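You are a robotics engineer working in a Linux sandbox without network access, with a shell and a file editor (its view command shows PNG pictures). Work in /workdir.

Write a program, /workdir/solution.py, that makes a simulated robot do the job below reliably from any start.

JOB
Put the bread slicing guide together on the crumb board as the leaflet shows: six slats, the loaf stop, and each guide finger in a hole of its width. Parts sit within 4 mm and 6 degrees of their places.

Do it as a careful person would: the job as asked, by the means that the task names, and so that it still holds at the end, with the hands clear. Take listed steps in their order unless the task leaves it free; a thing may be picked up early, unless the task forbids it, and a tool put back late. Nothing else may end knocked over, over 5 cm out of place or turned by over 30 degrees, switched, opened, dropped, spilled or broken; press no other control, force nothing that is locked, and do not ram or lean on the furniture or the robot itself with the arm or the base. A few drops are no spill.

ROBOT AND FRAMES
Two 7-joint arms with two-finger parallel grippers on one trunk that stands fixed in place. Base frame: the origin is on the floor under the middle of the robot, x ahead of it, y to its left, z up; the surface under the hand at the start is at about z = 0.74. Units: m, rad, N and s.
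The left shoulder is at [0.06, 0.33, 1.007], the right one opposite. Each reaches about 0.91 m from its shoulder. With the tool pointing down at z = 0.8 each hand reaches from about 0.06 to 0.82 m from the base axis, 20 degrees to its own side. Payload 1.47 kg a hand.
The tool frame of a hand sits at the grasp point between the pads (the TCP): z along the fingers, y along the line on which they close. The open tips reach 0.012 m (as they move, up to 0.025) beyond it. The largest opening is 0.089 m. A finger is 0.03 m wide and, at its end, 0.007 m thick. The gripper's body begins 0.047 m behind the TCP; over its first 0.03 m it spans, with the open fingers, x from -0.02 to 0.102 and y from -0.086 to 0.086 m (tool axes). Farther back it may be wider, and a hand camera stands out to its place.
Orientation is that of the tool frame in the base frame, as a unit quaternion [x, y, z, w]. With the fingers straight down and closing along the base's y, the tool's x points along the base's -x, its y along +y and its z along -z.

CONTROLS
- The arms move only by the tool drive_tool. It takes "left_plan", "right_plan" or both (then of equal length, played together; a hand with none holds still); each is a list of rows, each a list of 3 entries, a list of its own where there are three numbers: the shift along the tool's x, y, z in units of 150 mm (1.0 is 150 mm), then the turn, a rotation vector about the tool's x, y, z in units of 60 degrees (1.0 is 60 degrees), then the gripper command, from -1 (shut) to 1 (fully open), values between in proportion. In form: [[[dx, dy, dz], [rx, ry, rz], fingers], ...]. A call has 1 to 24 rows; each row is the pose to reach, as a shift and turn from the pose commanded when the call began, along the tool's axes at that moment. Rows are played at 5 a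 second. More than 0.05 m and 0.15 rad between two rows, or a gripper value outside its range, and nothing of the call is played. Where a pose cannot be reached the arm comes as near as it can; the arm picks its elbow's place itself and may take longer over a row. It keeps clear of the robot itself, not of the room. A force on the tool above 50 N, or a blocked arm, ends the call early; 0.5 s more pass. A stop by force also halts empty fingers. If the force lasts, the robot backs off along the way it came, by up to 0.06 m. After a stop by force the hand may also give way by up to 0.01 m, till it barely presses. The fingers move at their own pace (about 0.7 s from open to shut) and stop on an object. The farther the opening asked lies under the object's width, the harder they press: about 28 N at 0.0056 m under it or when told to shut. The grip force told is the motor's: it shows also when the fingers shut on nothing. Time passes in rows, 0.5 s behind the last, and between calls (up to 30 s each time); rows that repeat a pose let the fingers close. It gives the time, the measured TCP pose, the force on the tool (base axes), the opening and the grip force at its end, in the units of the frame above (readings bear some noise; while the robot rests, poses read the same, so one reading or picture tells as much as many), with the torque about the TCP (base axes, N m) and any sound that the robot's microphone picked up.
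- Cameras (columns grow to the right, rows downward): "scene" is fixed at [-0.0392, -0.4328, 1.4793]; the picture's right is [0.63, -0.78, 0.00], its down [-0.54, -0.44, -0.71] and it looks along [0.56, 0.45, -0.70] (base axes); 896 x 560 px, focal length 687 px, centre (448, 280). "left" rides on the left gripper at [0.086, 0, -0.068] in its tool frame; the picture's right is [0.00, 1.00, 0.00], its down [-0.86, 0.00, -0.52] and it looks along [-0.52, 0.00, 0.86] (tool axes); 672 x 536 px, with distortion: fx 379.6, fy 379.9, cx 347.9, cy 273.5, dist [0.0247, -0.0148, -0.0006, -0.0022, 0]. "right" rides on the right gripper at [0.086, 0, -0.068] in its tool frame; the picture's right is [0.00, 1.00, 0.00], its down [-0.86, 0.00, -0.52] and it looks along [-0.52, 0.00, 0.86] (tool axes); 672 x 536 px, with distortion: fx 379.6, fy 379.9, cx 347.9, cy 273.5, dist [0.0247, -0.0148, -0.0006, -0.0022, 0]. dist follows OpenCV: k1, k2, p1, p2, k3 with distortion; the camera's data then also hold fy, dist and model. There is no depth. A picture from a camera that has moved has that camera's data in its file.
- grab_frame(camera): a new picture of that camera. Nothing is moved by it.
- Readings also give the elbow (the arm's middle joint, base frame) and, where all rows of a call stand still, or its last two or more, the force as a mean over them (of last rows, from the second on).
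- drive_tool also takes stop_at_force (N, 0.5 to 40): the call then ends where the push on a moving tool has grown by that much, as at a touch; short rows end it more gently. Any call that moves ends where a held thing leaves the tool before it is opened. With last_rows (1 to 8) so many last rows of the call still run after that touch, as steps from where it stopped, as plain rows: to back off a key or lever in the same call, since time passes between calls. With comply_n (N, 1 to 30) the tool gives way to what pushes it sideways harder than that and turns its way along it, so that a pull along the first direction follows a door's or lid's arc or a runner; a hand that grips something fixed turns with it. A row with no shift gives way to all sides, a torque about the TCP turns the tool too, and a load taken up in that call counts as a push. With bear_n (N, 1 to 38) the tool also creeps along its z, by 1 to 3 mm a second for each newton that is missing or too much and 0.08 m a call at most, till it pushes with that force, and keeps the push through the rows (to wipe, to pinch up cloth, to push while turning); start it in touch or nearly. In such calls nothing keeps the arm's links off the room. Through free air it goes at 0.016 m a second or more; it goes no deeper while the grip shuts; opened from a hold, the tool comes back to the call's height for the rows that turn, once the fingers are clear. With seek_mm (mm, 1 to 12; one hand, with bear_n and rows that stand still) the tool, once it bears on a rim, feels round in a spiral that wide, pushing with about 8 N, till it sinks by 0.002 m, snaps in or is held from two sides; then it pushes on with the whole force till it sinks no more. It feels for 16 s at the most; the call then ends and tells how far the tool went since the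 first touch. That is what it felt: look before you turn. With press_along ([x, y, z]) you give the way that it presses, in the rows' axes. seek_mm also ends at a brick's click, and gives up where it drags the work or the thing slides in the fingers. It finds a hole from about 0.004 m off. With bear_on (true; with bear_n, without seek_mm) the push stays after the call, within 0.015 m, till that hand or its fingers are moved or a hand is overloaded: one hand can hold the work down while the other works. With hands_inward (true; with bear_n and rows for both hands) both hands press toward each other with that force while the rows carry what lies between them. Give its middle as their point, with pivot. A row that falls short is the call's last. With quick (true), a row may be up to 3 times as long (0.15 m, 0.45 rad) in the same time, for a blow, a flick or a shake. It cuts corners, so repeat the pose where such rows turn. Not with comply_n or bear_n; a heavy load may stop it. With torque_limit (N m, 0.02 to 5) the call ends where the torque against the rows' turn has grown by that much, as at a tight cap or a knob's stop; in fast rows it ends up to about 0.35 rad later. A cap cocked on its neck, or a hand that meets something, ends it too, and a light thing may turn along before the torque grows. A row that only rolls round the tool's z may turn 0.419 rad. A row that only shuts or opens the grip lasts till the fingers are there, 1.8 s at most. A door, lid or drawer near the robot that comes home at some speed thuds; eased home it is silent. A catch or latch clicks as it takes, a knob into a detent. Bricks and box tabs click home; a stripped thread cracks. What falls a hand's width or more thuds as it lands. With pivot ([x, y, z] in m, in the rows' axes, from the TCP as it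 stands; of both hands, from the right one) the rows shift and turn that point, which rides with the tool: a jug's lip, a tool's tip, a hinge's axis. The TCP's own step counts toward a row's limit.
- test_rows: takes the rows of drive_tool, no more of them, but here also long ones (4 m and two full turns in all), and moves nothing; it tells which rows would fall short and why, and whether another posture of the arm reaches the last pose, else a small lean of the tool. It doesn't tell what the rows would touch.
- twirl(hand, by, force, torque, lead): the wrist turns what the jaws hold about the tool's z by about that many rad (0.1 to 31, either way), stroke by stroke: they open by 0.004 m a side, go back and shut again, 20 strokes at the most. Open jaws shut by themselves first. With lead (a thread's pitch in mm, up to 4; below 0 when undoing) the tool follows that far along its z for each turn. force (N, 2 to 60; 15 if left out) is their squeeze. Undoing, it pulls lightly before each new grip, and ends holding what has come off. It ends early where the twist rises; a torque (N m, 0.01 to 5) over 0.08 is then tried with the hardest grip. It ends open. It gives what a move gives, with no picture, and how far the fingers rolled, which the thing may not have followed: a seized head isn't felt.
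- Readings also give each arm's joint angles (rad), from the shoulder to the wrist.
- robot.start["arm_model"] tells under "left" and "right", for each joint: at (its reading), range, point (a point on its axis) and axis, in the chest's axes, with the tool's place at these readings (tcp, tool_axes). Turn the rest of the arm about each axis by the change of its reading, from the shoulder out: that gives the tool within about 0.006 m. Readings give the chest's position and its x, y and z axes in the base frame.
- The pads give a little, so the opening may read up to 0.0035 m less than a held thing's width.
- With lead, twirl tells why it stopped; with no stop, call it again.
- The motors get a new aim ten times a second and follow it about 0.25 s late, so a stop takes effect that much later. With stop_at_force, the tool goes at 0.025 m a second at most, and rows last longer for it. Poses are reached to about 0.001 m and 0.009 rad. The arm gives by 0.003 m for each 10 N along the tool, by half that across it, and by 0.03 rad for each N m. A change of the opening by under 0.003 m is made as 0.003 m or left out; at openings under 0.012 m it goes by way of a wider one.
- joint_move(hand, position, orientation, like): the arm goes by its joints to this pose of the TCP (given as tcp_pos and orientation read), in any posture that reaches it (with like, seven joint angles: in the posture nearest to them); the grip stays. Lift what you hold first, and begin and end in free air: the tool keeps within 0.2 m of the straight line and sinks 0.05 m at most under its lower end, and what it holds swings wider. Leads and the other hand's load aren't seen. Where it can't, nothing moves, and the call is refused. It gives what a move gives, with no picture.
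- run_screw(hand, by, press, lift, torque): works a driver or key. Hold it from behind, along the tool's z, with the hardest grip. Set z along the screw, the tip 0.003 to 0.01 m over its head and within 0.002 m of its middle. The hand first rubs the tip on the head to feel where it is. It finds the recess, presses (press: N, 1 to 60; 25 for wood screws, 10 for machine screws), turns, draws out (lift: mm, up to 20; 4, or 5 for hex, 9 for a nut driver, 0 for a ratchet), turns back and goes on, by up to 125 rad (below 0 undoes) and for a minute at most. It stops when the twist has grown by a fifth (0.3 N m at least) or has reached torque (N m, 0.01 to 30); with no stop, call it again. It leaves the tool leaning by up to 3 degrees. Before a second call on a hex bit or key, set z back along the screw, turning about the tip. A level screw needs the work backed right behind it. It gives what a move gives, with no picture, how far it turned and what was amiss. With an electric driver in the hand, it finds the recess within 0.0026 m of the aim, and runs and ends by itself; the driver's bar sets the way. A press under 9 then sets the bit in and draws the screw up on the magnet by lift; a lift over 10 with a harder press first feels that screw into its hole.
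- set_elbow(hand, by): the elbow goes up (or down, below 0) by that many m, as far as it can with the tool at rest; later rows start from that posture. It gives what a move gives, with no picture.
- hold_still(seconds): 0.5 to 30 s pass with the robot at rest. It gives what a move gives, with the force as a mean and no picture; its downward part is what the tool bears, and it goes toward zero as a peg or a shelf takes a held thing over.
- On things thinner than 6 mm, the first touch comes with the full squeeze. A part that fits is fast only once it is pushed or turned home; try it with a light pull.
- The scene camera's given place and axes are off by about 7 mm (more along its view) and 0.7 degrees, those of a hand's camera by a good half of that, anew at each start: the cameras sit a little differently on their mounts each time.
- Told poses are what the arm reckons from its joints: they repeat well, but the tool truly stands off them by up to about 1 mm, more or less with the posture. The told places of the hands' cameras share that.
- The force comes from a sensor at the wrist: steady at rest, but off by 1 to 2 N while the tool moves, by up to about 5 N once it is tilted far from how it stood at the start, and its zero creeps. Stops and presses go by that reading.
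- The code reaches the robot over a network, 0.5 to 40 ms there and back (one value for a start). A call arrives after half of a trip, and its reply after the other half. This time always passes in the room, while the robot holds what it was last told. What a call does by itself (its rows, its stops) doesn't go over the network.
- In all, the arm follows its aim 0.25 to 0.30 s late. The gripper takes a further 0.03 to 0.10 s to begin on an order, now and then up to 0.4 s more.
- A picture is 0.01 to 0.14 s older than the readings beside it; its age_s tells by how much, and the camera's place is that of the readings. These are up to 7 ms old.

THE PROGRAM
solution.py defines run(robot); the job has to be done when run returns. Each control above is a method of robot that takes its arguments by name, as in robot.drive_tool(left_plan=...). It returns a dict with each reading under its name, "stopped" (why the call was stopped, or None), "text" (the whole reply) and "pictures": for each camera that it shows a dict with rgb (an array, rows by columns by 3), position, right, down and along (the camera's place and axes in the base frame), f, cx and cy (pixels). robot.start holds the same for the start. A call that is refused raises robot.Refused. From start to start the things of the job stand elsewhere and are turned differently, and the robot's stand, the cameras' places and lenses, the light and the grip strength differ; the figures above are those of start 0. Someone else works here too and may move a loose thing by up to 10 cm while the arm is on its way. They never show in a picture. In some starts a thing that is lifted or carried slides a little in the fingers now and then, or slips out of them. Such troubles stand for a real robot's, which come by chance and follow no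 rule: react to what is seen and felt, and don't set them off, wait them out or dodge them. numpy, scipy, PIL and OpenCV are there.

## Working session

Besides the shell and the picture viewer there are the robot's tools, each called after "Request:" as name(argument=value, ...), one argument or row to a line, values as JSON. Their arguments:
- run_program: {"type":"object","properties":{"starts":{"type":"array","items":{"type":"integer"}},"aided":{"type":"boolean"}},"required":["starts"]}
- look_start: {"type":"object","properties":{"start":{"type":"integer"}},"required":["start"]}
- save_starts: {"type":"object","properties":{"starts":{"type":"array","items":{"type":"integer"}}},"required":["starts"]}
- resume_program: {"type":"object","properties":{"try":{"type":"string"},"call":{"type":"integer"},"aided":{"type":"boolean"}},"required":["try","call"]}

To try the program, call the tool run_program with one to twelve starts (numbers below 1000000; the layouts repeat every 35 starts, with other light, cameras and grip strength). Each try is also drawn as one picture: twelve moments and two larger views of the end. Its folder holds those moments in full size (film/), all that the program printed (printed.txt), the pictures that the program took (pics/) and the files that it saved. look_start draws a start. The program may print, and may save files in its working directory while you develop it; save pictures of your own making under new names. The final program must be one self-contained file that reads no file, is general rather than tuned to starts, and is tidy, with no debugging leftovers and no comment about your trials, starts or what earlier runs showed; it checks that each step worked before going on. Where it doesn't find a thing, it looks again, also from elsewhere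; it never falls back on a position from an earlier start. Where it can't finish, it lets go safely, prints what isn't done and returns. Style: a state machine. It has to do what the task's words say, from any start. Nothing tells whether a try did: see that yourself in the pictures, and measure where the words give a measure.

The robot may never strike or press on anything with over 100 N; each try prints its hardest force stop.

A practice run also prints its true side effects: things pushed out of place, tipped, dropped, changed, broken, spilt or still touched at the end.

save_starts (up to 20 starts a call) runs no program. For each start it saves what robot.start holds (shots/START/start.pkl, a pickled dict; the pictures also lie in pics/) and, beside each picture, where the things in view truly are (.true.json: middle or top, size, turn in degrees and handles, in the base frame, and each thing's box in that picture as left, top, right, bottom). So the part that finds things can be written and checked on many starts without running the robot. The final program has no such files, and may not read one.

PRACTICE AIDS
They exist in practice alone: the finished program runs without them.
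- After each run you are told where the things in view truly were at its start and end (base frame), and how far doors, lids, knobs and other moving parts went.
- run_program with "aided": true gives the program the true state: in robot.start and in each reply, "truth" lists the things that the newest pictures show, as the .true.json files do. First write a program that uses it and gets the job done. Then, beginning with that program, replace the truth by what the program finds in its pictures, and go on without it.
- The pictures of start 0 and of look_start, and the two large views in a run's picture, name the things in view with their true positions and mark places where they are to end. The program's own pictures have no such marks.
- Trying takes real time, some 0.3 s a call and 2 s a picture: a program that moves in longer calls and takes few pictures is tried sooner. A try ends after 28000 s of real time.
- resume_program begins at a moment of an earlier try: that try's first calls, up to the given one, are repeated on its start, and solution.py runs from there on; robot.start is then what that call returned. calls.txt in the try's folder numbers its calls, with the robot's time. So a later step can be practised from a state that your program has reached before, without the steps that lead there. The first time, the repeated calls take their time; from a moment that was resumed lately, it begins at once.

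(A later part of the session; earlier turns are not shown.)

```bash
cd /workdir && cat src/p3_vision.py src/p4_hand.py src/exp_survey.py
```

```text
# ---------------------------------------------------------------- pictures

TABLE_TINT = np.array([-0.20, 0.17])
Fit = namedtuple("Fit", "pose support count")
FLAT = np.array([0.01, 0.01, 0.0004, 0.002, 0.002, 0.1])
FREE = np.array([0.01, 0.01, 0.01, 0.1, 0.1, 0.1])


def told_camera(picture):
    place = frame(picture["right"], picture["down"], picture["along"], picture["position"])
    return pose(place[:3, 3], turn_of(place))


def sample(image, pixels, interpolation=cv2.INTER_LINEAR):
    pixels = pixels.astype(np.float32)
    return cv2.remap(image, pixels[..., 0], pixels[..., 1], interpolation)


class Shot:
    """A picture of a hand camera, with a colour class for each pixel."""

    def __init__(self, hand, picture):
        self.hand = hand
        self.told = told_camera(picture)
        self.tool = self.told @ invert(hand.told_mount)
        self.focal = np.array([picture["f"], picture.get("fy", picture["f"])])
        self.centre = np.array([picture["cx"], picture["cy"]]) - 0.5
        self.distortion = picture.get("dist", np.zeros(5))
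        self.image = np.asarray(picture["rgb"], np.float32)
        self.jaws = self.outline_mask(jaw_boxes(hand.opening).grown(0.0012).at(self.tool))
        self.classes = self.classify()

    @property
    def camera(self):
        return self.told @ self.hand.mount_error

    def pixels(self, points):
        """Pixels of points given in the camera's frame."""
        flat = points[..., :2] / np.maximum(points[..., 2:], 1e-3)
        x, y = np.moveaxis(np.clip(flat, -3, 3), -1, 0)
        k1, k2, p1, p2, k3 = self.distortion
        square = np.minimum(x * x + y * y, 1.6)
        radial = 1 + square * (k1 + square * (k2 + square * k3))
        bent = np.stack([x * radial + 2 * p1 * x * y + p2 * (square + 2 * x * x),
                         y * radial + 2 * p2 * x * y + p1 * (square + 2 * y * y)], -1)
        return bent * self.focal + self.centre

    def project(self, points):
        return self.pixels(carry(invert(self.camera), points))

    def classes_at(self, points):
        return sample(self.classes, self.project(points), cv2.INTER_NEAREST)

    def outline_mask(self, boxes):
        mask = np.zeros(self.image.shape[:2], np.uint8)
        signs = np.array(list(itertools.product((-1, 1), repeat=3)))
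        for place, half in zip(boxes.poses, boxes.halves):
            corners = np.round(self.project(carry(place, signs * half))).astype(np.int32)
            cv2.fillConvexPoly(mask, cv2.convexHull(corners), 1)
        return mask

    def classify(self):
        """Colour classes, judged against the table's blue so that the camera's cast drops out."""
        smooth = cv2.GaussianBlur(self.image, (0, 0), 1.0) + 4
        tint = np.log(smooth[..., ::2] / smooth[..., 1:2])
        light = smooth[..., 1]
        usable = ((self.jaws == 0) & (light > 50))[::4, ::4]
        tints, lights = tint[::4, ::4][usable], light[::4, ::4][usable]
        if self.hand.table_tint is None:
            self.hand.table_tint = tints[np.argsort(tints[:, 1] - tints[:, 0])[int(0.9 * len(tints))]]
        table = length(tints - self.hand.table_tint) < 0.08
        if table.mean() > 0.1:
            self.hand.table_tint, self.hand.table_light = np.median(tints[table], 0), np.median(lights[table])
        red, blue = np.moveaxis(tint - self.hand.table_tint + TABLE_TINT, -1, 0)
        light = light / self.hand.table_light
        classes = np.where(light > 0.6, PALE, BLACK).astype(np.uint8)
        classes[(blue < -0.25) | ((blue < -0.12) & (smooth[..., 0] > 250))] = WOOD
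        classes[(red > 0.11) & (blue > 0.01 - 1.25 * red) & (light < 1.35)] = BROWN
        classes[(blue - red > 0.2) & (smooth[..., 2] < 250)] = BLUE
        classes[self.jaws > 0] = UNSEEN
        return classes

    def find_edges(self, kind, place, blockers, reach):
        """Looks for a thing's edges within reach (pixels) of where its pose puts them.

        Gives the points looked for (own frame), the pixels found, the edges' normals and which were found.
        """
        eye = self.camera[:3, 3]
        points, ways, outward = edge_points(kind, carry(invert(place), eye))
        pixels = self.project(carry(place, points))
        tangents = unit(self.project(carry(place, points + 0.001 * ways)) - pixels)
        normals = tangents[:, ::-1] * [-1, 1]
        normals *= np.sign(dot(self.project(carry(place, points + 0.001 * outward)) - pixels, normals))[:, None]
        border = reach + 4
        clear = ((pixels > border) & (pixels < np.array(self.image.shape[1::-1]) - border)).all(1)
        for step in (-3, 0, 3):
            clear &= sample(self.jaws, (pixels + step * normals)[None], cv2.INTER_NEAREST)[0] == 0
        if len(blockers.poses):
            entries = blockers.grown(0.0005).entries(eye, carry(place, points + 0.001 * outward))
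            clear &= entries.min(1) > 0.995
            if kind not in (BOARD, RACK):
                behind = entries.argmin(1)
                clear &= np.isinf(entries.min(1)) | (blockers.colours[behind] != kind.colour)
        points, pixels, normals, tangents = points[clear], pixels[clear], normals[clear], tangents[clear]
        if not len(points):
            return points, pixels, normals, np.zeros(0, bool)
        offsets, found = self.strongest_steps(kind, pixels, normals, tangents, reach)
        return points, pixels + offsets[:, None] * normals, normals, found

    def strongest_steps(self, kind, pixels, normals, tangents, reach):
        """Along each normal, the offset of the best step out of the thing's colour."""
        steps = np.arange(-reach - 2.5, reach + 2.6, 0.5)
        line = pixels[:, None] + steps[:, None] * normals[:, None]
        profile = sum(sample(self.image, line + side * tangents[:, None]) for side in (-1, 0, 1)) / 3
        own = sample(self.classes, line, cv2.INTER_NEAREST) == kind.colour
        change = profile[:, 5:-3] - profile[:, 3:-5]
        inside, outside = own[:, :-8], own[:, 8:]
        if kind in (BOARD, RACK):
            slope, belief = -change[..., :2].mean(2), 0.3 + 0.7 * inside
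        else:
            slope, belief = length(change), (0.3 + 0.7 * inside) * (1 - 0.9 * outside)
        strength = slope / np.sqrt(profile[:, 4:-4].mean(2) + 10) * belief
        peaks = (slope[:, 1:-1] >= slope[:, 2:]) & (slope[:, 1:-1] > slope[:, :-2])
        scores = np.minimum(strength[:, 1:-1], 2.5) * peaks * np.exp(-0.5 * (steps[5:-5] / reach) ** 2)
        rows, best = np.arange(len(pixels)), scores.argmax(1)
        before, peak, after = (slope[rows, best + step] for step in range(3))
        fraction = 0.25 * (before - after) / np.minimum(before - 2 * peak + after, -1e-6)
        return steps[5:-5][best] + fraction, scores.max(1) > 0.35


def edge_points(kind, eye):
    """Points, directions and outward directions of the edges by which a thing is measured from this eye."""
    if kind is BOARD:
        return BOARD_EDGES
    if kind is RACK:
        ring = np.array([(1, 1, 1), (1, -1, 1), (-1, -1, 1), (-1, 1, 1)]) * kind.half
        points, ways = along_lines(ring, np.roll(ring, -1, 0), 0.005)
        return points, ways, np.cross(UP, ways)
    ahead = unit(-eye)
    across = unit(np.cross(ahead, np.eye(3)[np.abs(ahead).argmin()]))
    rays = (kind.corners - eye) @ np.stack([across, np.cross(ahead, across), ahead], 1)
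    flat = (rays[:, :2] / np.maximum(rays[:, 2:], 1e-3)).astype(np.float32)
    ring = kind.corners[cv2.convexHull(flat, returnPoints=False)[:, 0]]
    starts, ends = ring, np.roll(ring, -1, 0)
    long = length(ends - starts) > 0.005
    pieces = [along_lines(start[None], end[None], np.clip(length(end - start) / 12, 0.002, 0.01))
              for start, end in zip(starts[long], ends[long])]
    points, ways = (np.vstack(field) for field in zip(*pieces))
    outward = unit(np.cross(ways, points - eye))
    return points, ways, outward * np.sign(dot(outward, points))[:, None]


def adjust(kind, shots, blockers, place_of, camera_of, spread, reaches):
    """Finds the unknowns that lay a thing's edges on those of the pictures.

    place_of(x) and camera_of(x, shot) give the poses for the unknowns x, which are expected within their
    spread of zero. Gives x and, for each picture, the edge points in view and those that agree.
    """
    x = np.zeros(len(spread))
    nudges = np.diag(spread * 1e-3)
    for reach in reaches:
        edges = [shot.find_edges(kind, shot.camera @ invert(camera_of(x, shot)) @ place_of(x),
                                 blockers, reach) for shot in shots]

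        def misses(x):
            place = place_of(x)
            return [dot(shot.pixels(carry(invert(camera_of(x, shot)) @ place, points[found])) - pixels[found],
                        normals[found]) for shot, (points, pixels, normals, found) in zip(shots, edges)]

        miss = np.concatenate(misses(x))
        slopes = np.stack([np.concatenate(misses(x + nudge)) - miss for nudge in nudges], 1) * 1e3
        step = np.zeros(len(x))
        for scale in np.maximum(reach * np.array([1, 0.5, 0.3, 0.2, 0.2]), 0.4):
            weights = 0.15 / (scale ** 2 + (miss + slopes @ step) ** 2)
            step = -np.linalg.solve(slopes.T @ (slopes * weights[:, None]) + np.eye(len(x)),
                                    slopes.T @ (weights * miss) + x / spread)
        x = x + step * spread
    in_view = np.array([len(points) for points, *_ in edges])
    return x, in_view, np.array([(np.abs(miss) < 1.2).sum() for miss in misses(x)])


def measure(kind, guess, shots, blockers, spread=FLAT, reaches=(8, 5, 3, 2), pivot=None):
    """A thing's pose near a guess. The spread is along the pivot's axes, or else the base axes at its middle."""
    pivot = pose(guess[:3, 3]) if pivot is None else pivot
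    relative = invert(pivot) @ guess

    def place_of(x):
        return pivot @ pose(x[:3], x[3:]) @ relative

    x, in_view, agreeing = adjust(kind, shots, blockers, place_of, lambda x, shot: shot.camera, spread, reaches)
    return Fit(place_of(x), agreeing.sum() / max(in_view.sum(), 20), agreeing.sum())


def calibrate(hands, board, shots, blockers):
    """Corrects the mounts of the hand cameras, and the board's pose, by pictures of the board from all round.

    Gives the share of the board's edges that agree in the worst of the pictures that show much of it.
    """
    errors = {hand: hand.mount_error for hand in hands}
    spread = np.concatenate([FLAT] + [[0.004] * 3 + [0.012] * 3] * len(hands)
                            + [[0.0004] * 3 + [0.0008] * 3] * len(shots))

    def part(x, index):
        return pose(x[6 * index:6 * index + 3], x[6 * index + 3:6 * index + 6])

    def error_of(x, hand):
        return errors[hand] @ part(x, 1 + hands.index(hand))

    def camera_of(x, shot):
        return shot.told @ part(x, 1 + len(hands) + shots.index(shot)) @ error_of(x, shot.hand)

    x, in_view, agreeing = adjust(BOARD, shots, blockers, lambda x: board.pose @ part(x, 0), camera_of,
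                                  spread, (14, 10, 6, 4, 2, 2))
    board.pose = board.pose @ part(x, 0)
    for hand in hands:
        hand.mount_error = error_of(x, hand)
    return (agreeing / np.maximum(in_view, 1))[in_view > 0.5 * in_view.max()].min()


class Chart:
    """What some pictures show at each cell of a grid over the table."""

    CELL = 0.004
    XS, YS = np.arange(0.16, 1.16, CELL), np.arange(-0.84, 0.84, CELL)

    def __init__(self, shots):
        self.shots = shots
        self.grid = np.stack(np.meshgrid(self.XS, self.YS, TABLE_Z, indexing="ij"), -1)[:, :, 0]
        self.layers = {}

    def count(self, height, *colours):
        """In how many pictures each cell, at this height over the table, shows one of the colours."""
        if height not in self.layers:
            self.layers[height] = np.array([shot.classes_at(self.grid + UP * height) for shot in self.shots])
        return np.isin(self.layers[height], colours).sum(0).astype(np.float32)

    def share(self, height, colours, others):
        own = self.count(height, *colours)
        return own / (own + self.count(height, *others) + 0.2)

    def bare(self, height):
        """Cells through which some picture sees the table."""
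        return np.minimum(self.count(height, BLUE), 1)

    def covered(self, thing, margin):
        local = carry(invert(thing.pose), self.grid)
        return (np.abs(local[..., :2]) < thing.kind.half[:2] + margin).all(-1)

    def scan(self, half, inside, around, yaws, band=0.012):
        """Yields score, x, y and yaw of rectangles by how well they fit the maps for their inside and their rim."""
        size = int((length(half[:2]) + 2 * band) / self.CELL) + 1
        dx, dy = np.mgrid[-size:size + 1, -size:size + 1] * self.CELL
        best, best_yaw = np.zeros(inside.shape, np.float32), np.zeros(inside.shape)
        for yaw in yaws:
            out = np.maximum(np.abs(dx * np.cos(yaw) + dy * np.sin(yaw)) - half[0],
                             np.abs(dy * np.cos(yaw) - dx * np.sin(yaw)) - half[1])
            score = 1
            for image, kernel in ((inside, out < 0), (around, (out > 0.002) & (out < 0.002 + band))):
                score = score * cv2.filter2D(image, -1, (kernel / kernel.sum()).astype(np.float32),
                                             borderType=cv2.BORDER_CONSTANT)
            best_yaw[score > best] = yaw
            best = np.maximum(best, score)
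        while best.max() > 0.15:
            cell = np.unravel_index(best.argmax(), best.shape)
            yaw = best_yaw[cell]
            yield (best[cell], *self.grid[cell][:2], yaw)
            local = carry(invert(pose(self.grid[cell], UP * yaw)), self.grid)
            best[(np.abs(local[..., :2]) < half[:2] + 0.008).all(-1)] = 0


# ---------------------------------------------------------------- moving a hand

class Setback(Exception):
    """A step did not go as planned."""


def straight(start, goal):
    """Closely spaced poses on the straight way from one pose to another."""
    distance, angle = difference(start, goal)
    shares = np.linspace(0, 1, int(max(distance / 0.008, angle / 0.04)) + 2)[:, None]
    turns = pose(turn=shares * turn_of(invert(start) @ goal))
    return shifted(start @ turns, shares * (goal[:3, 3] - start[:3, 3]))


class Hand:
    """One arm with its gripper and camera."""

    def __init__(self, robot, name, side):
        self.robot, self.name, self.side = robot, name, side
        self.shoulder = np.array(robot.start["chest position"]) + [0.06, 0.33 * side, 0]
        self.read(robot.start)
        self.asked_opening = MAX_OPENING
        self.told_mount = invert(self.pose) @ told_camera(robot.start["pictures"][name])
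        self.mount_error = np.eye(4)
        self.table_tint, self.table_light = None, 110.0

    def read(self, reply):
        turn = Rotation.from_quat(reply[self.name + "_orientation"]).as_rotvec()
        self.pose = pose(reply[self.name + "_tcp_pos"], turn)
        self.opening = reply[self.name + "_gripper_width"]
        self.joints = np.array(reply[self.name + "_joint angles"])
        self.elbow = np.array(reply[self.name + "_elbow"])
        self.stopped = reply["stopped"]

    def posture(self, tools):
        return Posture(self.shoulder, tools)

    def look(self):
        return Shot(self, self.robot.grab_frame(camera=self.name)["pictures"][self.name])

    def drive(self, poses, **options):
        steps = invert(self.pose) @ np.asarray(poses)
        fingers = float(np.clip(2 * self.asked_opening / MAX_OPENING - 1, -1, 1))
        rows = [[(shift / 0.15).tolist(), (turn / np.radians(60)).tolist(), fingers]
                for shift, turn in zip(steps[:, :3, 3], turn_of(steps))]
        self.read(self.robot.drive_tool(**{self.name + "_plan": rows}, **options))

    def follow(self, path, pace=0.04):
        """Goes along a path, by about pace (m) a row, and comes to rest at its end."""
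        distances, angles = difference(path[:-1], path[1:])
        clock = np.concatenate([[0], np.cumsum(np.maximum(distances / pace, angles / 0.125) + 1e-6)])
        times = np.linspace(0, clock[-1], int(clock[-1]) + 2)[1:]
        spots = np.interp(times, clock, np.arange(len(path)))
        before = np.minimum(spots.astype(int), len(path) - 2)
        steps, shares = invert(path[before]) @ path[before + 1], (spots - before)[:, None]
        rows = path[before] @ pose(shares * steps[:, :3, 3], shares * turn_of(steps))
        for part in np.array_split(np.concatenate([rows, rows[-1:]]), len(rows) // 23 + 1):
            self.drive(part)
            distance, angle = difference(self.pose, part[-1])
            if self.stopped or distance > 0.012 or angle > 0.06:
                raise Setback(f"the {self.name} hand did not get there: {self.stopped or 'it fell short'}")

    def settle(self, goal, tolerance=0.0004):
        """Takes out what is left between the pose reached and the goal."""
        for _ in range(3):
            distance, angle = difference(self.pose, goal)
            if distance < tolerance and angle < 8 * tolerance:
                return
            self.follow(straight(self.pose, goal), pace=0.02)

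    def feel(self, goal, force):
        """Goes straight to the goal, slowly; tells whether something stopped it on the way."""
        count = int(difference(self.pose, goal)[0] / 0.02) + 1
        step = invert(self.pose) @ goal
        shares = np.arange(1, count + 1)[:, None] / count
        self.drive(self.pose @ pose(shares * step[:3, 3], shares * turn_of(step)), stop_at_force=force)
        return bool(self.stopped)

    def set_opening(self, opening):
        self.asked_opening = opening
        self.drive([self.pose] * 2)

    def swing_to(self, goal):
        """Goes to a pose in free air by the joints, which brings the elbow back up."""
        self.read(self.robot.joint_move(hand=self.name, position=goal[:3, 3].tolist(),
                                        orientation=Rotation.from_matrix(goal[:3, :3]).as_quat().tolist(),
                                        like=self.posture(goal).joints(self.side)))
import pickle, time
def run(robot):
    hands=[Hand(robot,'left',1),Hand(robot,'right',-1)]
    out=[]; shots=[]
    def look(h):
        P=robot.grab_frame(camera=h.name)['pictures'][h.name]; s=Shot(h,P); shots.append(s)
        out.append((h.name,h.opening,dict(P)))
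    def go(h,T):
        try: h.follow(straight(h.pose,T))
        except Setback as e: print(e)
    def view(h,x,y,z=1.16,lean=CAMERA_PITCH,head=None):
        head=np.arctan2(y-h.shoulder[1],x-h.shoulder[0]) if head is None else head
        T=tool_pose((0,0,0),head,lean); return shifted(T,np.array([x,y,z])-(T@h.told_mount)[:3,3])
    for h in hands:
        t=time.time()
        try: h.swing_to(view(h,0.50,0.45*h.side))
        except robot.Refused as e: print('refused',e)
        print(h.name,h.joints,h.stopped,time.time()-t)
    for h in hands:
        look(h)
        for x,y in((0.76,0.42),(0.70,0.10),(0.48,0.10)):
            T=view(h,x,y*h.side,head=0 if y>.3 else None); go(h,T); look(h); print(h.name,h.posture(T).stretch,h.joints)
        go(h,view(h,0.50,0.45*h.side))
    ch=Chart(shots)
    sc,x,y,yaw=next(ch.scan(BOARD.half,ch.share(0.032,[WOOD],[BLUE,PALE]),ch.bare(0.032),np.radians(np.arange(0,180,3))))
    print('board',sc,x,y,np.degrees(yaw))
    for h in hands:
        base=np.arctan2(y-h.shoulder[1],x-h.shoulder[0])
        for d,lean in((-1.9,0),(-0.9,.2),(0,0.35),(0.9,.2),(1.9,0)):
            T=tool_pose((0,0,0),base+d,lean); C=T@h.told_mount
            T=shifted(T,np.array([x,y,0.772])-C[:3,2]*(0.24/-C[2,2])-C[:3,3])
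            for _ in range(3): T=shifted(T,-max(0,h.posture(T).stretch-0.63)*np.array([np.cos(base),np.sin(base),0]))
            go(h,T)
            if abs(d)!=0.9: look(h); print(h.name,T[:3,3].round(3),h.posture(T).stretch,h.joints)
        go(h,view(h,0.50,0.45*h.side))
    pickle.dump(out,open('survey.pkl','wb'))
    h=hands[0]
    for r in(0.70,0.71,0.715,0.72,0.725):
        T=tool_pose((0.06+r*np.cos(.3),0.33+r*np.sin(.3),0.86),0.3); step=invert(h.pose)@T
        if not robot.start.get('truth'): break
        go(h,T); print(r,h.posture(T).stretch,difference(h.pose,T),h.joints)
```

```bash
cd /workdir && cat mont.py tri.py t1.py survey.py && ls runs/006_start1 runs/006_start1/pics | head -60 && ls shots/0 shots/0/pics && cat shots/0/pics/*scene*.true.json | head -c 3000
```

```text
import sys,cv2,numpy as np
# usage: mont.py cols scale files...
cols=int(sys.argv[1]); sc=float(sys.argv[2]); fs=sys.argv[3:]
ims=[]
for f in fs:
    i=cv2.imread(f); i=cv2.resize(i,None,fx=sc,fy=sc,interpolation=cv2.INTER_AREA if sc<1 else cv2.INTER_CUBIC)
    if ims and i.shape!=ims[0].shape: i=cv2.resize(i,ims[0].shape[1::-1])
    cv2.putText(i,f.split('/')[-1],(3,14),0,0.5,(0,255,255)); ims.append(i)
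while len(ims)%cols: ims.append(np.zeros_like(ims[0]))
cv2.imwrite('/workdir/pics/m.png',np.vstack([np.hstack(ims[i:i+cols]) for i in range(0,len(ims),cols)]))
from ba import *
cal=pickle.load(open('cal0.pkl','rb'))
def load(n,run='005_start0'):
    d=pickle.load(open(f'runs/{run}/{n}.pkl','rb')); P=d['pic']; return P,camT(P)@cal[d.get('hand','left')],d
K=np.array([-.0022,-.3,-.7,0])
def plane(n,F,xr,yr,res,run='005_start0',gam=0.8,step=10):
    P,C,_=load(n,run); xs=np.arange(xr[0],xr[1],res); ys=np.arange(yr[1],yr[0],-res); gx,gy=np.meshgrid(xs,ys)
    X=np.stack([gx,gy,0*gx],-1)/1e3; uv=proj(P,ap(np.linalg.inv(C)@F,X),K).astype(np.float32)
    im=cv2.remap(P['rgb'],uv[...,0],uv[...,1],cv2.INTER_CUBIC)[...,::-1]; im=(255*(im/255.)**gam).astype(np.uint8).copy()
    for x in range(int(np.ceil(xr[0]/step))*step,xr[1],step):
        u=int((x-xr[0])/res)
        for y in range(int(np.ceil(yr[0]/step))*step,yr[1],step): cv2.circle(im,(u,int((yr[1]-y)/res)),1,(0,0,255),-1)
        if x%(2*step)==0: cv2.putText(im,str(x),(u-10,im.shape[0]-4),0,.4,(0,255,255))
    for y in range(int(np.ceil(yr[0]/step))*step,yr[1],step): cv2.putText(im,str(y),(0,int((yr[1]-y)/res)+4),0,.4,(0,255,255))
    return im
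def stack(rows):
    W=max(sum(i.shape[1] for i in r) for r in rows); o=[]
    for r in rows:
        H=max(i.shape[0] for i in r); m=np.hstack([np.pad(i,((0,H-i.shape[0]),(0,0),(0,0))) for i in r]); o.append(np.pad(m,((0,0),(0,W-m.shape[1]),(0,0))))
    cv2.imwrite('pics/r.png',np.vstack(o))
RX=T([0,0,0,np.pi/2,0,0])
if __name__=='__main__':
    B=cal['board']@T([0,0,-.032,0,0,0])
    F=T([.5615,-.2325,.74,0,0,np.radians(-89)])
    stack([[plane('rc7',F@T([0,0,.028,0,0,0]),(-100,100),(-60,60),.28),plane('rc6',F@T([0,0,.028,0,0,0]),(-100,100),(-60,60),.28)],
     [plane('rc7',F@T([0,-.034,0,0,0,0])@RX,(-100,100),(-10,120),.28),plane('rc8',F@T([0,0,.111,0,0,0]),(-100,100),(-60,60),.28)],
     [plane('b3',B@T([0,-.06,0,0,0,0])@RX,(-145,-30),(-5,40),.16,'004_start0',.6,5),plane('b2',B@T([.0254,0,0,0,0,np.pi/2])@RX,(55,100),(-5,40),.16,'004_start0',.6,5),plane('b4',B@T([.0254,0,0,0,0,np.pi/2])@RX,(55,100),(-5,40),.16,'004_start0',.6,5)]])
exec(open('src/p1_geom.py').read()+open('src/p2_models.py').read())
import pickle
np.set_printoptions(precision=3,suppress=True)
for n in ('lc0','lc1','lc3','lc5','s0','rc1','rc3'):
    d=pickle.load(open(f'runs/005_start0/{n}.pkl','rb')); h=d['hand']; s=1 if h=='left' else -1
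    Tm=pose(d[h+'_tcp_pos'],Rotation.from_quat(d[h+'_orientation']).as_rotvec())
    print(np.array(Posture(np.array([.06,.33*s,1.007]),Tm).joints(s)),d[h+'_joint angles'])
for w in (.089,.04,.012): print(tip_of(w), jaw_boxes(w).poses[::2,:3,3].round(3).tolist())
# overlay of the hand model on the side pictures and own pictures
import tri,ba
o=[]
for n,cam in (('g90_89','r'),('g90_12','r'),('g0_40','r'),('own89','l'),('own40','l'),('own12','l')):
    P,C,d=tri.load(n); Tm=pose(d['left_tcp_pos'],Rotation.from_quat(d['left_orientation']).as_rotvec())
    im=(255*(P['rgb'][...,::-1]/255.)**.7).astype(np.uint8).copy()
    if cam=='r': im=cv2.resize(im,None,fx=2.5,fy=2.5); k=2.5
    else: k=1
    B=Boxes.join([jaw_boxes(d['left_gripper_width'])]+([PALM,CAMERA_HOUSING] if cam=='r' else [])).at(invert(C)@Tm)
    for p,hf in zip(B.poses,B.halves):
        c=carry(p,np.array(list(itertools.product((-1,1),repeat=3)))*hf)
        if c[:,2].min()>.01: cv2.polylines(im,[cv2.convexHull((ba.proj(P,c)*k).astype(np.int32))],True,(0,0,255))
    o.append(im[790:1326,540:1212] if cam=='r' else im)
tri.stack([[cv2.resize(i,None,fx=.75,fy=.75) for i in r] for r in(o[:3],o[3:])])
import json,pickle,glob,sys
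import numpy as np, cv2
tiles=[]
for s in range(35):
    st=pickle.load(open(f'shots/{s}/start.pkl','rb'))
    th={}
    for c in ['scene','left','right']:
        for t in json.load(open(f'shots/{s}/pics/000_{c}.true.json'))['things']:
            th[(t['name'],tuple(t['centre']))]=t
    im=np.full((200,280,3),255,np.uint8)
    S=220
    def P(x,y): return (int(140-y*S),int(200-(x-0.15)*S))
    for k,t in th.items():
        a=np.radians(t['yaw']); R=np.array([[np.cos(a),-np.sin(a)],[np.sin(a),np.cos(a)]])
        pts=[np.array(t['centre'][:2])+R@(np.array(t['size'][:2])*q/2) for q in ([1,1],[1,-1],[-1,-1],[-1,1])]
        col={'board slat':(0,0,120),'crumb board':(0,160,220),'loaf stop':(200,0,0)}.get(t['name'],(0,120,0))
        cv2.fillPoly(im,[np.array([P(*p) for p in pts])],col)
        if t['name']=='crumb board':
            c=np.array(t['centre'][:2]); cv2.line(im,P(*c),P(*(c+R@[-0.14,0])),(0,0,0),1); B=t
        if t['name']=='loaf stop': L=t
    for sy in (.33,-.33):
        cv2.circle(im,P(0.06,sy),int(0.75*S),(180,180,180),1)
    cv2.putText(im,str(s),(2,14),0,0.5,(0,0,0))
    cv2.rectangle(im,(0,0),(279,199),(0,0,0))
    tiles.append(im)
    sl=[t for t in th.values() if t['name']=='board slat']
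    far=max(min(np.hypot(t['centre'][0]-.06,t['centre'][1]-sy) for sy in(.33,-.33)) for t in sl)
    print(s,len(th),'board',B['centre'],B['yaw'],'stop',L['centre'],L['yaw'],'far slat %.3f'%far,'ymax',max(abs(t['centre'][1]) for t in sl),'L',st['left_tcp_pos'],'R',st['right_tcp_pos'], set(t['name'] for t in th.values())-{'board slat','crumb board','loaf stop','narrow guide finger','medium guide finger','wide guide finger'} or '')
m=np.vstack([np.hstack(tiles[i:i+5]) for i in range(0,35,5)])
cv2.imwrite('pics/layouts.png',m)
runs/006_start1:
calls.txt
film
film.png
pics
printed.txt
solution.py
survey.pkl

runs/006_start1/pics:
000_left.json
000_left.png
000_right.json
000_right.png
000_scene.json
000_scene.png
004_left.json
004_left.png
006_left.json
006_left.png
008_left.json
008_left.png
011_left.json
011_left.png
013_right.json
013_right.png
015_right.json
015_right.png
018_right.json
018_right.png
020_right.json
020_right.png
024_left.json
024_left.png
027_left.json
027_left.png
031_left.json
031_left.png
035_right.json
035_right.png
039_right.json
039_right.png
043_right.json
043_right.png
shots/0:
pics
start.pkl

shots/0/pics:
000_left.json
000_left.png
000_left.true.json
000_right.json
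000_right.png
000_right.true.json
000_scene.json
000_scene.png
000_scene.true.json
{"time_s": 0.0, "things": [{"name": "crumb board", "centre": [0.409, -0.019, 0.756], "size": [0.28, 0.184, 0.032], "yaw": -4.0, "tilt": 0, "foot_top_z": [0.74, 0.772], "box": [287, 245, 532, 447]}, {"name": "board slat", "centre": [0.317, 0.205, 0.746], "size": [0.024, 0.135, 0.012], "yaw": 33.0, "tilt": 0, "foot_top_z": [0.74, 0.752], "box": [206, 290, 303, 314]}, {"name": "board slat", "centre": [0.422, -0.262, 0.746], "size": [0.024, 0.135, 0.012], "yaw": 132.0, "tilt": 0, "foot_top_z": [0.74, 0.752], "box": [553, 383, 592, 483]}, {"name": "board slat", "centre": [0.419, 0.29, 0.746], "size": [0.024, 0.135, 0.012], "yaw": -4.0, "tilt": 0, "foot_top_z": [0.74, 0.752], "box": [239, 216, 304, 267]}, {"name": "board slat", "centre": [0.734, -0.168, 0.746], "size": [0.024, 0.135, 0.012], "yaw": 158.0, "tilt": 0, "foot_top_z": [0.74, 0.752], "box": [611, 240, 664, 293]}, {"name": "board slat", "centre": [0.467, 0.173, 0.746], "size": [0.024, 0.135, 0.012], "yaw": 78.0, "tilt": 0, "foot_top_z": [0.74, 0.752], "box": [303, 232, 385, 282]}, {"name": "board slat", "centre": [0.301, -0.211, 0.746], "size": [0.024, 0.135, 0.012], "yaw": -9.0, "tilt": 0, "foot_top_z": [0.74, 0.752], "box": [432, 431, 527, 526]}, {"name": "loaf stop", "centre": [0.639, 0.064, 0.78], "size": [0.012, 0.135, 0.08], "yaw": -11.0, "tilt": 0, "foot_top_z": [0.74, 0.82], "box": [440, 172, 503, 254]}, {"name": "narrow guide finger", "centre": [0.589, -0.232, 0.798], "size": [0.012, 0.012, 0.105], "yaw": -89.0, "tilt": 0, "foot_top_z": [0.746, 0.851], "box": [618, 280, 638, 332]}, {"name": "narrow guide finger", "centre": [0.532, -0.173, 0.798], "size": [0.012, 0.012, 0.105], "yaw": -89.0, "tilt": 0, "foot_top_z": [0.746, 0.851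], "box": [554, 284, 574, 336]}, {"name": "medium guide finger", "centre": [0.588, -0.172, 0.798], "size": [0.018, 0.012, 0.105], "yaw": -89.0, "tilt": 0, "foot_top_z": [0.746, 0.851], "box": [574, 263, 597, 312]}, {"name": "medium guide finger", "centre": [0.591, -0.292, 0.798], "size": [0.018, 0.012, 0.105], "yaw": -89.0, "tilt": 0, "foot_top_z": [0.746, 0.851], "box": [659, 302, 684, 354]}, {"name": "wide guide finger", "centre": [0.535, -0.293, 0.798], "size": [0.026, 0.012, 0.105], "yaw": -89.0, "tilt": 0, "foot_top_z": [0.746, 0.851], "box": [630, 326, 667, 384]}, {"name": "wide guide finger", "centre": [0.533, -0.233, 0.798], "size": [0.026, 0.012, 0.105], "yaw": -89.0, "tilt": 0, "foot_top_z": [0.746, 0.851], "box": [589, 303, 622, 360]}, {"name": "narrow guide finger", "centre": [0.484, 0.278, 0.798], "size": [0.012, 0.012, 0.105], "yaw": -92.0, "tilt": 0, "foot_top_z": [0.746, 0.851], "box": [291, 167, 310, 216]}, {"name": "narrow guide finger", "centre": [0.54, 0.277, 0.798], "size": [0.012, 0.012, 0.105], "yaw": -92.0, "tilt": 0, "foot_top_z": [0.746, 0.851], "box": [319, 151, 336, 199]}]}
```

View /workdir/start0/pics/000_scene.png

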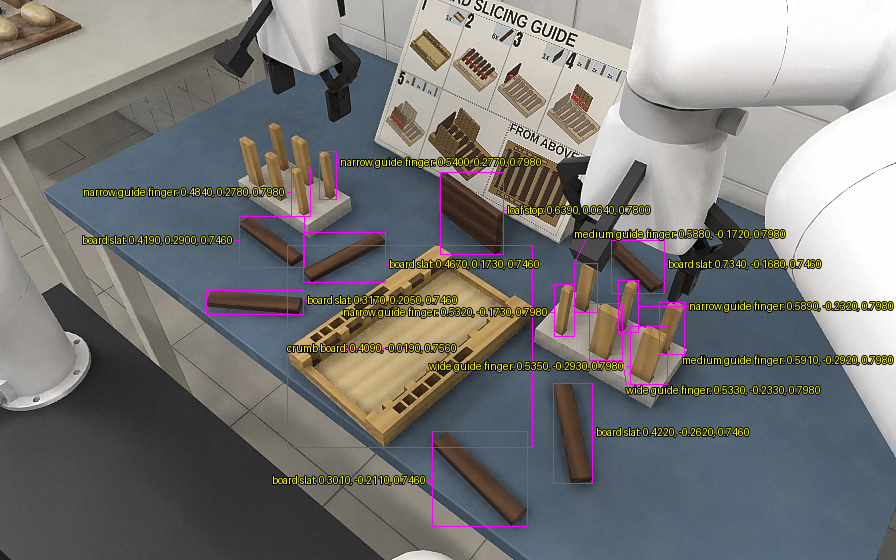

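```bash
cd /workdir && python mont.py 4 0.7 $(ls runs/006_start1/pics/0*[0-9]_left.png runs/006_start1/pics/0*[0-9]_right.png | grep -v 000_) && cat ba.py | head -80
```

```text
import numpy as np, cv2, pickle,glob
from scipy.spatial.transform import Rotation as Rot
from scipy.optimize import least_squares
np.set_printoptions(precision=2,suppress=True,linewidth=160)
def T(v):
    M=np.eye(4); M[:3,:3]=Rot.from_rotvec(v[3:6]).as_matrix(); M[:3,3]=v[:3]; return M
def ap(M,P): return P@M[:3,:3].T+M[:3,3]
def camT(P):
    M=np.eye(4); R=np.stack([P['right'],P['down'],P['along']],1); M[:3,:3]=Rot.from_matrix(R).as_matrix(); M[:3,3]=P['position']; return M
def proj(P,X,k=np.zeros(4)):
    x=X[...,0]/X[...,2]; y=X[...,1]/X[...,2]
    k1,k2,p1,p2,k3=P['dist']; k1=k1+k[3]; r2=x*x+y*y; r=1+k1*r2+k2*r2*r2
    x,y=x*r+2*p1*x*y+p2*(r2+2*x*x), y*r+p1*(r2+2*y*y)+2*p2*x*y
    return np.stack([P['f']*(1+k[0])*x+P['cx']+k[1],P['fy']*(1+k[0])*y+P['cy']+k[2]],-1)
def hits(img,uv,n,reach):
    t=np.stack([-n[:,1],n[:,0]],1); s=np.arange(-reach-1,reach+1.01,0.5)
    prof=0
    for k in(-1,0,1):
        g=(uv[:,None]+s[None,:,None]*n[:,None]+k*t[:,None]).astype(np.float32)
        prof=prof+cv2.remap(img,g[...,0],g[...,1],cv2.INTER_LINEAR)/3
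    d=-(prof[:,2:,0]-prof[:,:-2,0]); s=s[1:-1]
    pk=(d[:,1:-1]>=d[:,2:])&(d[:,1:-1]>d[:,:-2])
    sc=d[:,1:-1]*pk*np.exp(-.5*(s[1:-1]/reach)**2); i=sc.argmax(1)+1; r=np.arange(len(i))
    a,b,c=d[r,i-1],d[r,i],d[r,i+1]
    off=s[i]+0.25*(a-c)/np.minimum(a-2*b+c,-1e-6)
    return off,sc.max(1)>8
# geometry: hole centres(6), notch centres(7), play, yhole, ynotch, yinner
g0=np.array([-101,-85,-66,-44,-18,12,-119,-88,-49,-10,29,68,107,1,79,68,60,1,1.])
def edges(g):
    E=[]
    for s in(1,-1):
        def add(a,b,o): E.append(([a[0],s*a[1]],[b[0],s*b[1]],[o[0],s*o[1]]))
        add((-140,92),(140,92),(0,1)); add((-140,g[16]),(-140,92),(-1,0)); add((140,g[16]),(140,92),(1,0))
        for c,w in zip(g[:6],(12,12,18,18,26,26)):
            a,b=c-(w+g[13])/2,c+(w+g[13])/2; u,v=g[14]-6-g[17]/2,g[14]+6+g[17]/2
            add((a,u),(b,u),(0,1)); add((a,v),(b,v),(0,-1)); add((a,u),(a,v),(1,0)); add((b,u),(b,v),(-1,0))
        x=-140
        for c,w in zip(g[6:13],(12,)+(24,)*6):
            a,b=c-(w+g[18])/2,c+(w+g[18])/2
            add((a,g[15]),(b,g[15]),(0,-1)); add((a,g[16]),(a,g[15]),(1,0)); add((b,g[16]),(b,g[15]),(-1,0)); add((x,g[16]),(a,g[16]),(0,-1)); x=b
    return np.array(E)/[[1e3],[1e3],[1]]
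E0=edges(g0); idx=[];fr=[]
for i,e in enumerate(E0):
    L=np.linalg.norm(e[1]-e[0]); n=max(1,int(L/0.004))
    for k in range(n): idx.append(i); fr.append((k+1)/(n+1))
idx=np.array(idx); fr=np.array(fr)[:,None]
def pts(g):
    E=edges(g)[idx]; z=np.zeros((len(idx),1))
    return np.hstack([E[:,0]+fr*(E[:,1]-E[:,0]),z]),np.hstack([E[:,1]-E[:,0],z]),np.hstack([E[:,2],z])
if __name__=='__main__':
  import sys
  S=[]
  for h,pre in(('left','lc'),('right','rc')):
    for i in range(6):
        P=pickle.load(open(f'runs/005_start0/{pre}{i}.pkl','rb'))['pic']; S.append((h=='right',P,camT(P),P['rgb'].astype(np.float32)))
  N=len(S)
  # x: board(6), mounts(12), intr(8), bias(2), per shot(6N), geom
  x=np.zeros(28+6*N+len(g0)); x0=x.copy()
  sig=np.r_[.01,.01,.0005,.001,.001,.05,[.005]*3,[.015]*3,[.005]*3,[.015]*3,[float(sys.argv[1])*v for v in(.01,3,3,.01)]*2,1,1,([.0005]*3+[.001]*3)*N,[1.]*len(g0)]
  B=T([.409,-.019,.772,0,0,np.radians(-4.6)])
  def M(x,j):
    h,P,C,_=S[j]; return np.linalg.inv(C@T(x[28+6*j:34+6*j]*sig[28:34])@T((x*sig)[6+6*h:12+6*h]))@B@T((x*sig)[:6])
  for reach in(16,12,8,5,3,2,2):
    obs=[]; P3,Tn,O=pts(g0+(x*sig)[-len(g0):])
    for j,(h,P,C,img) in enumerate(S):
        m=M(x,j); k=(x*sig)[18+4*h:22+4*h]; uv=proj(P,ap(m,P3),k); t=proj(P,ap(m,P3+Tn*1e-2),k)-uv; t/=np.linalg.norm(t,axis=1)[:,None]
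        n=np.stack([-t[:,1],t[:,0]],1); n*=np.sign(((proj(P,ap(m,P3+O*1e-3),k)-uv)*n).sum(1))[:,None]
        off,ok=hits(img,uv,n,reach); ok&=(uv[:,0]>8)&(uv[:,0]<664)&(uv[:,1]>8)&(uv[:,1]<528)&~((uv[:,1]>335)&(abs(uv[:,0]-352)>130))
        obs.append((ok,(uv+off[:,None]*n)[ok],n[ok]))
    def res(x):
        P3=pts(g0+(x*sig)[-len(g0):]*(reach<4))[0]; xs=x*sig
        return np.concatenate([(((proj(S[j][1],ap(M(x,j),P3[ok]),xs[18+4*S[j][0]:22+4*S[j][0]])-q)*n).sum(1)+xs[26+S[j][0]]) for j,(ok,q,n) in enumerate(obs)])
    for it in range(3):
        r=res(x); J=np.stack([(res(x+1e-3*np.eye(len(x))[i])-r)/1e-3 for i in range(len(x))],1)
        sc=max(.3,reach/5); w=1/(1+(r/sc)**2)/sc**2/10
        x=x-np.linalg.solve(J.T@(J*w[:,None])+np.eye(len(x)),J.T@(w*r)+x)
    print(reach,len(r),np.median(abs(r)))
  xs=x*sig
  print('board',xs[:6]*1e3,'\nL',xs[6:12]*1e3,'\nR',xs[12:18]*1e3,'\nintr',xs[18:26]*[1e3,1,1,1e3,1e3,1,1,1e3],'bias',xs[26:28]); print(xs[28:28+6*N].reshape(N,6)*1e3); print(g0+xs[-len(g0):])
  pickle.dump(dict(left=T(xs[6:12]),right=T(xs[12:18]),board=B@T(xs[:6])),open('cal0.pkl','wb'))
```

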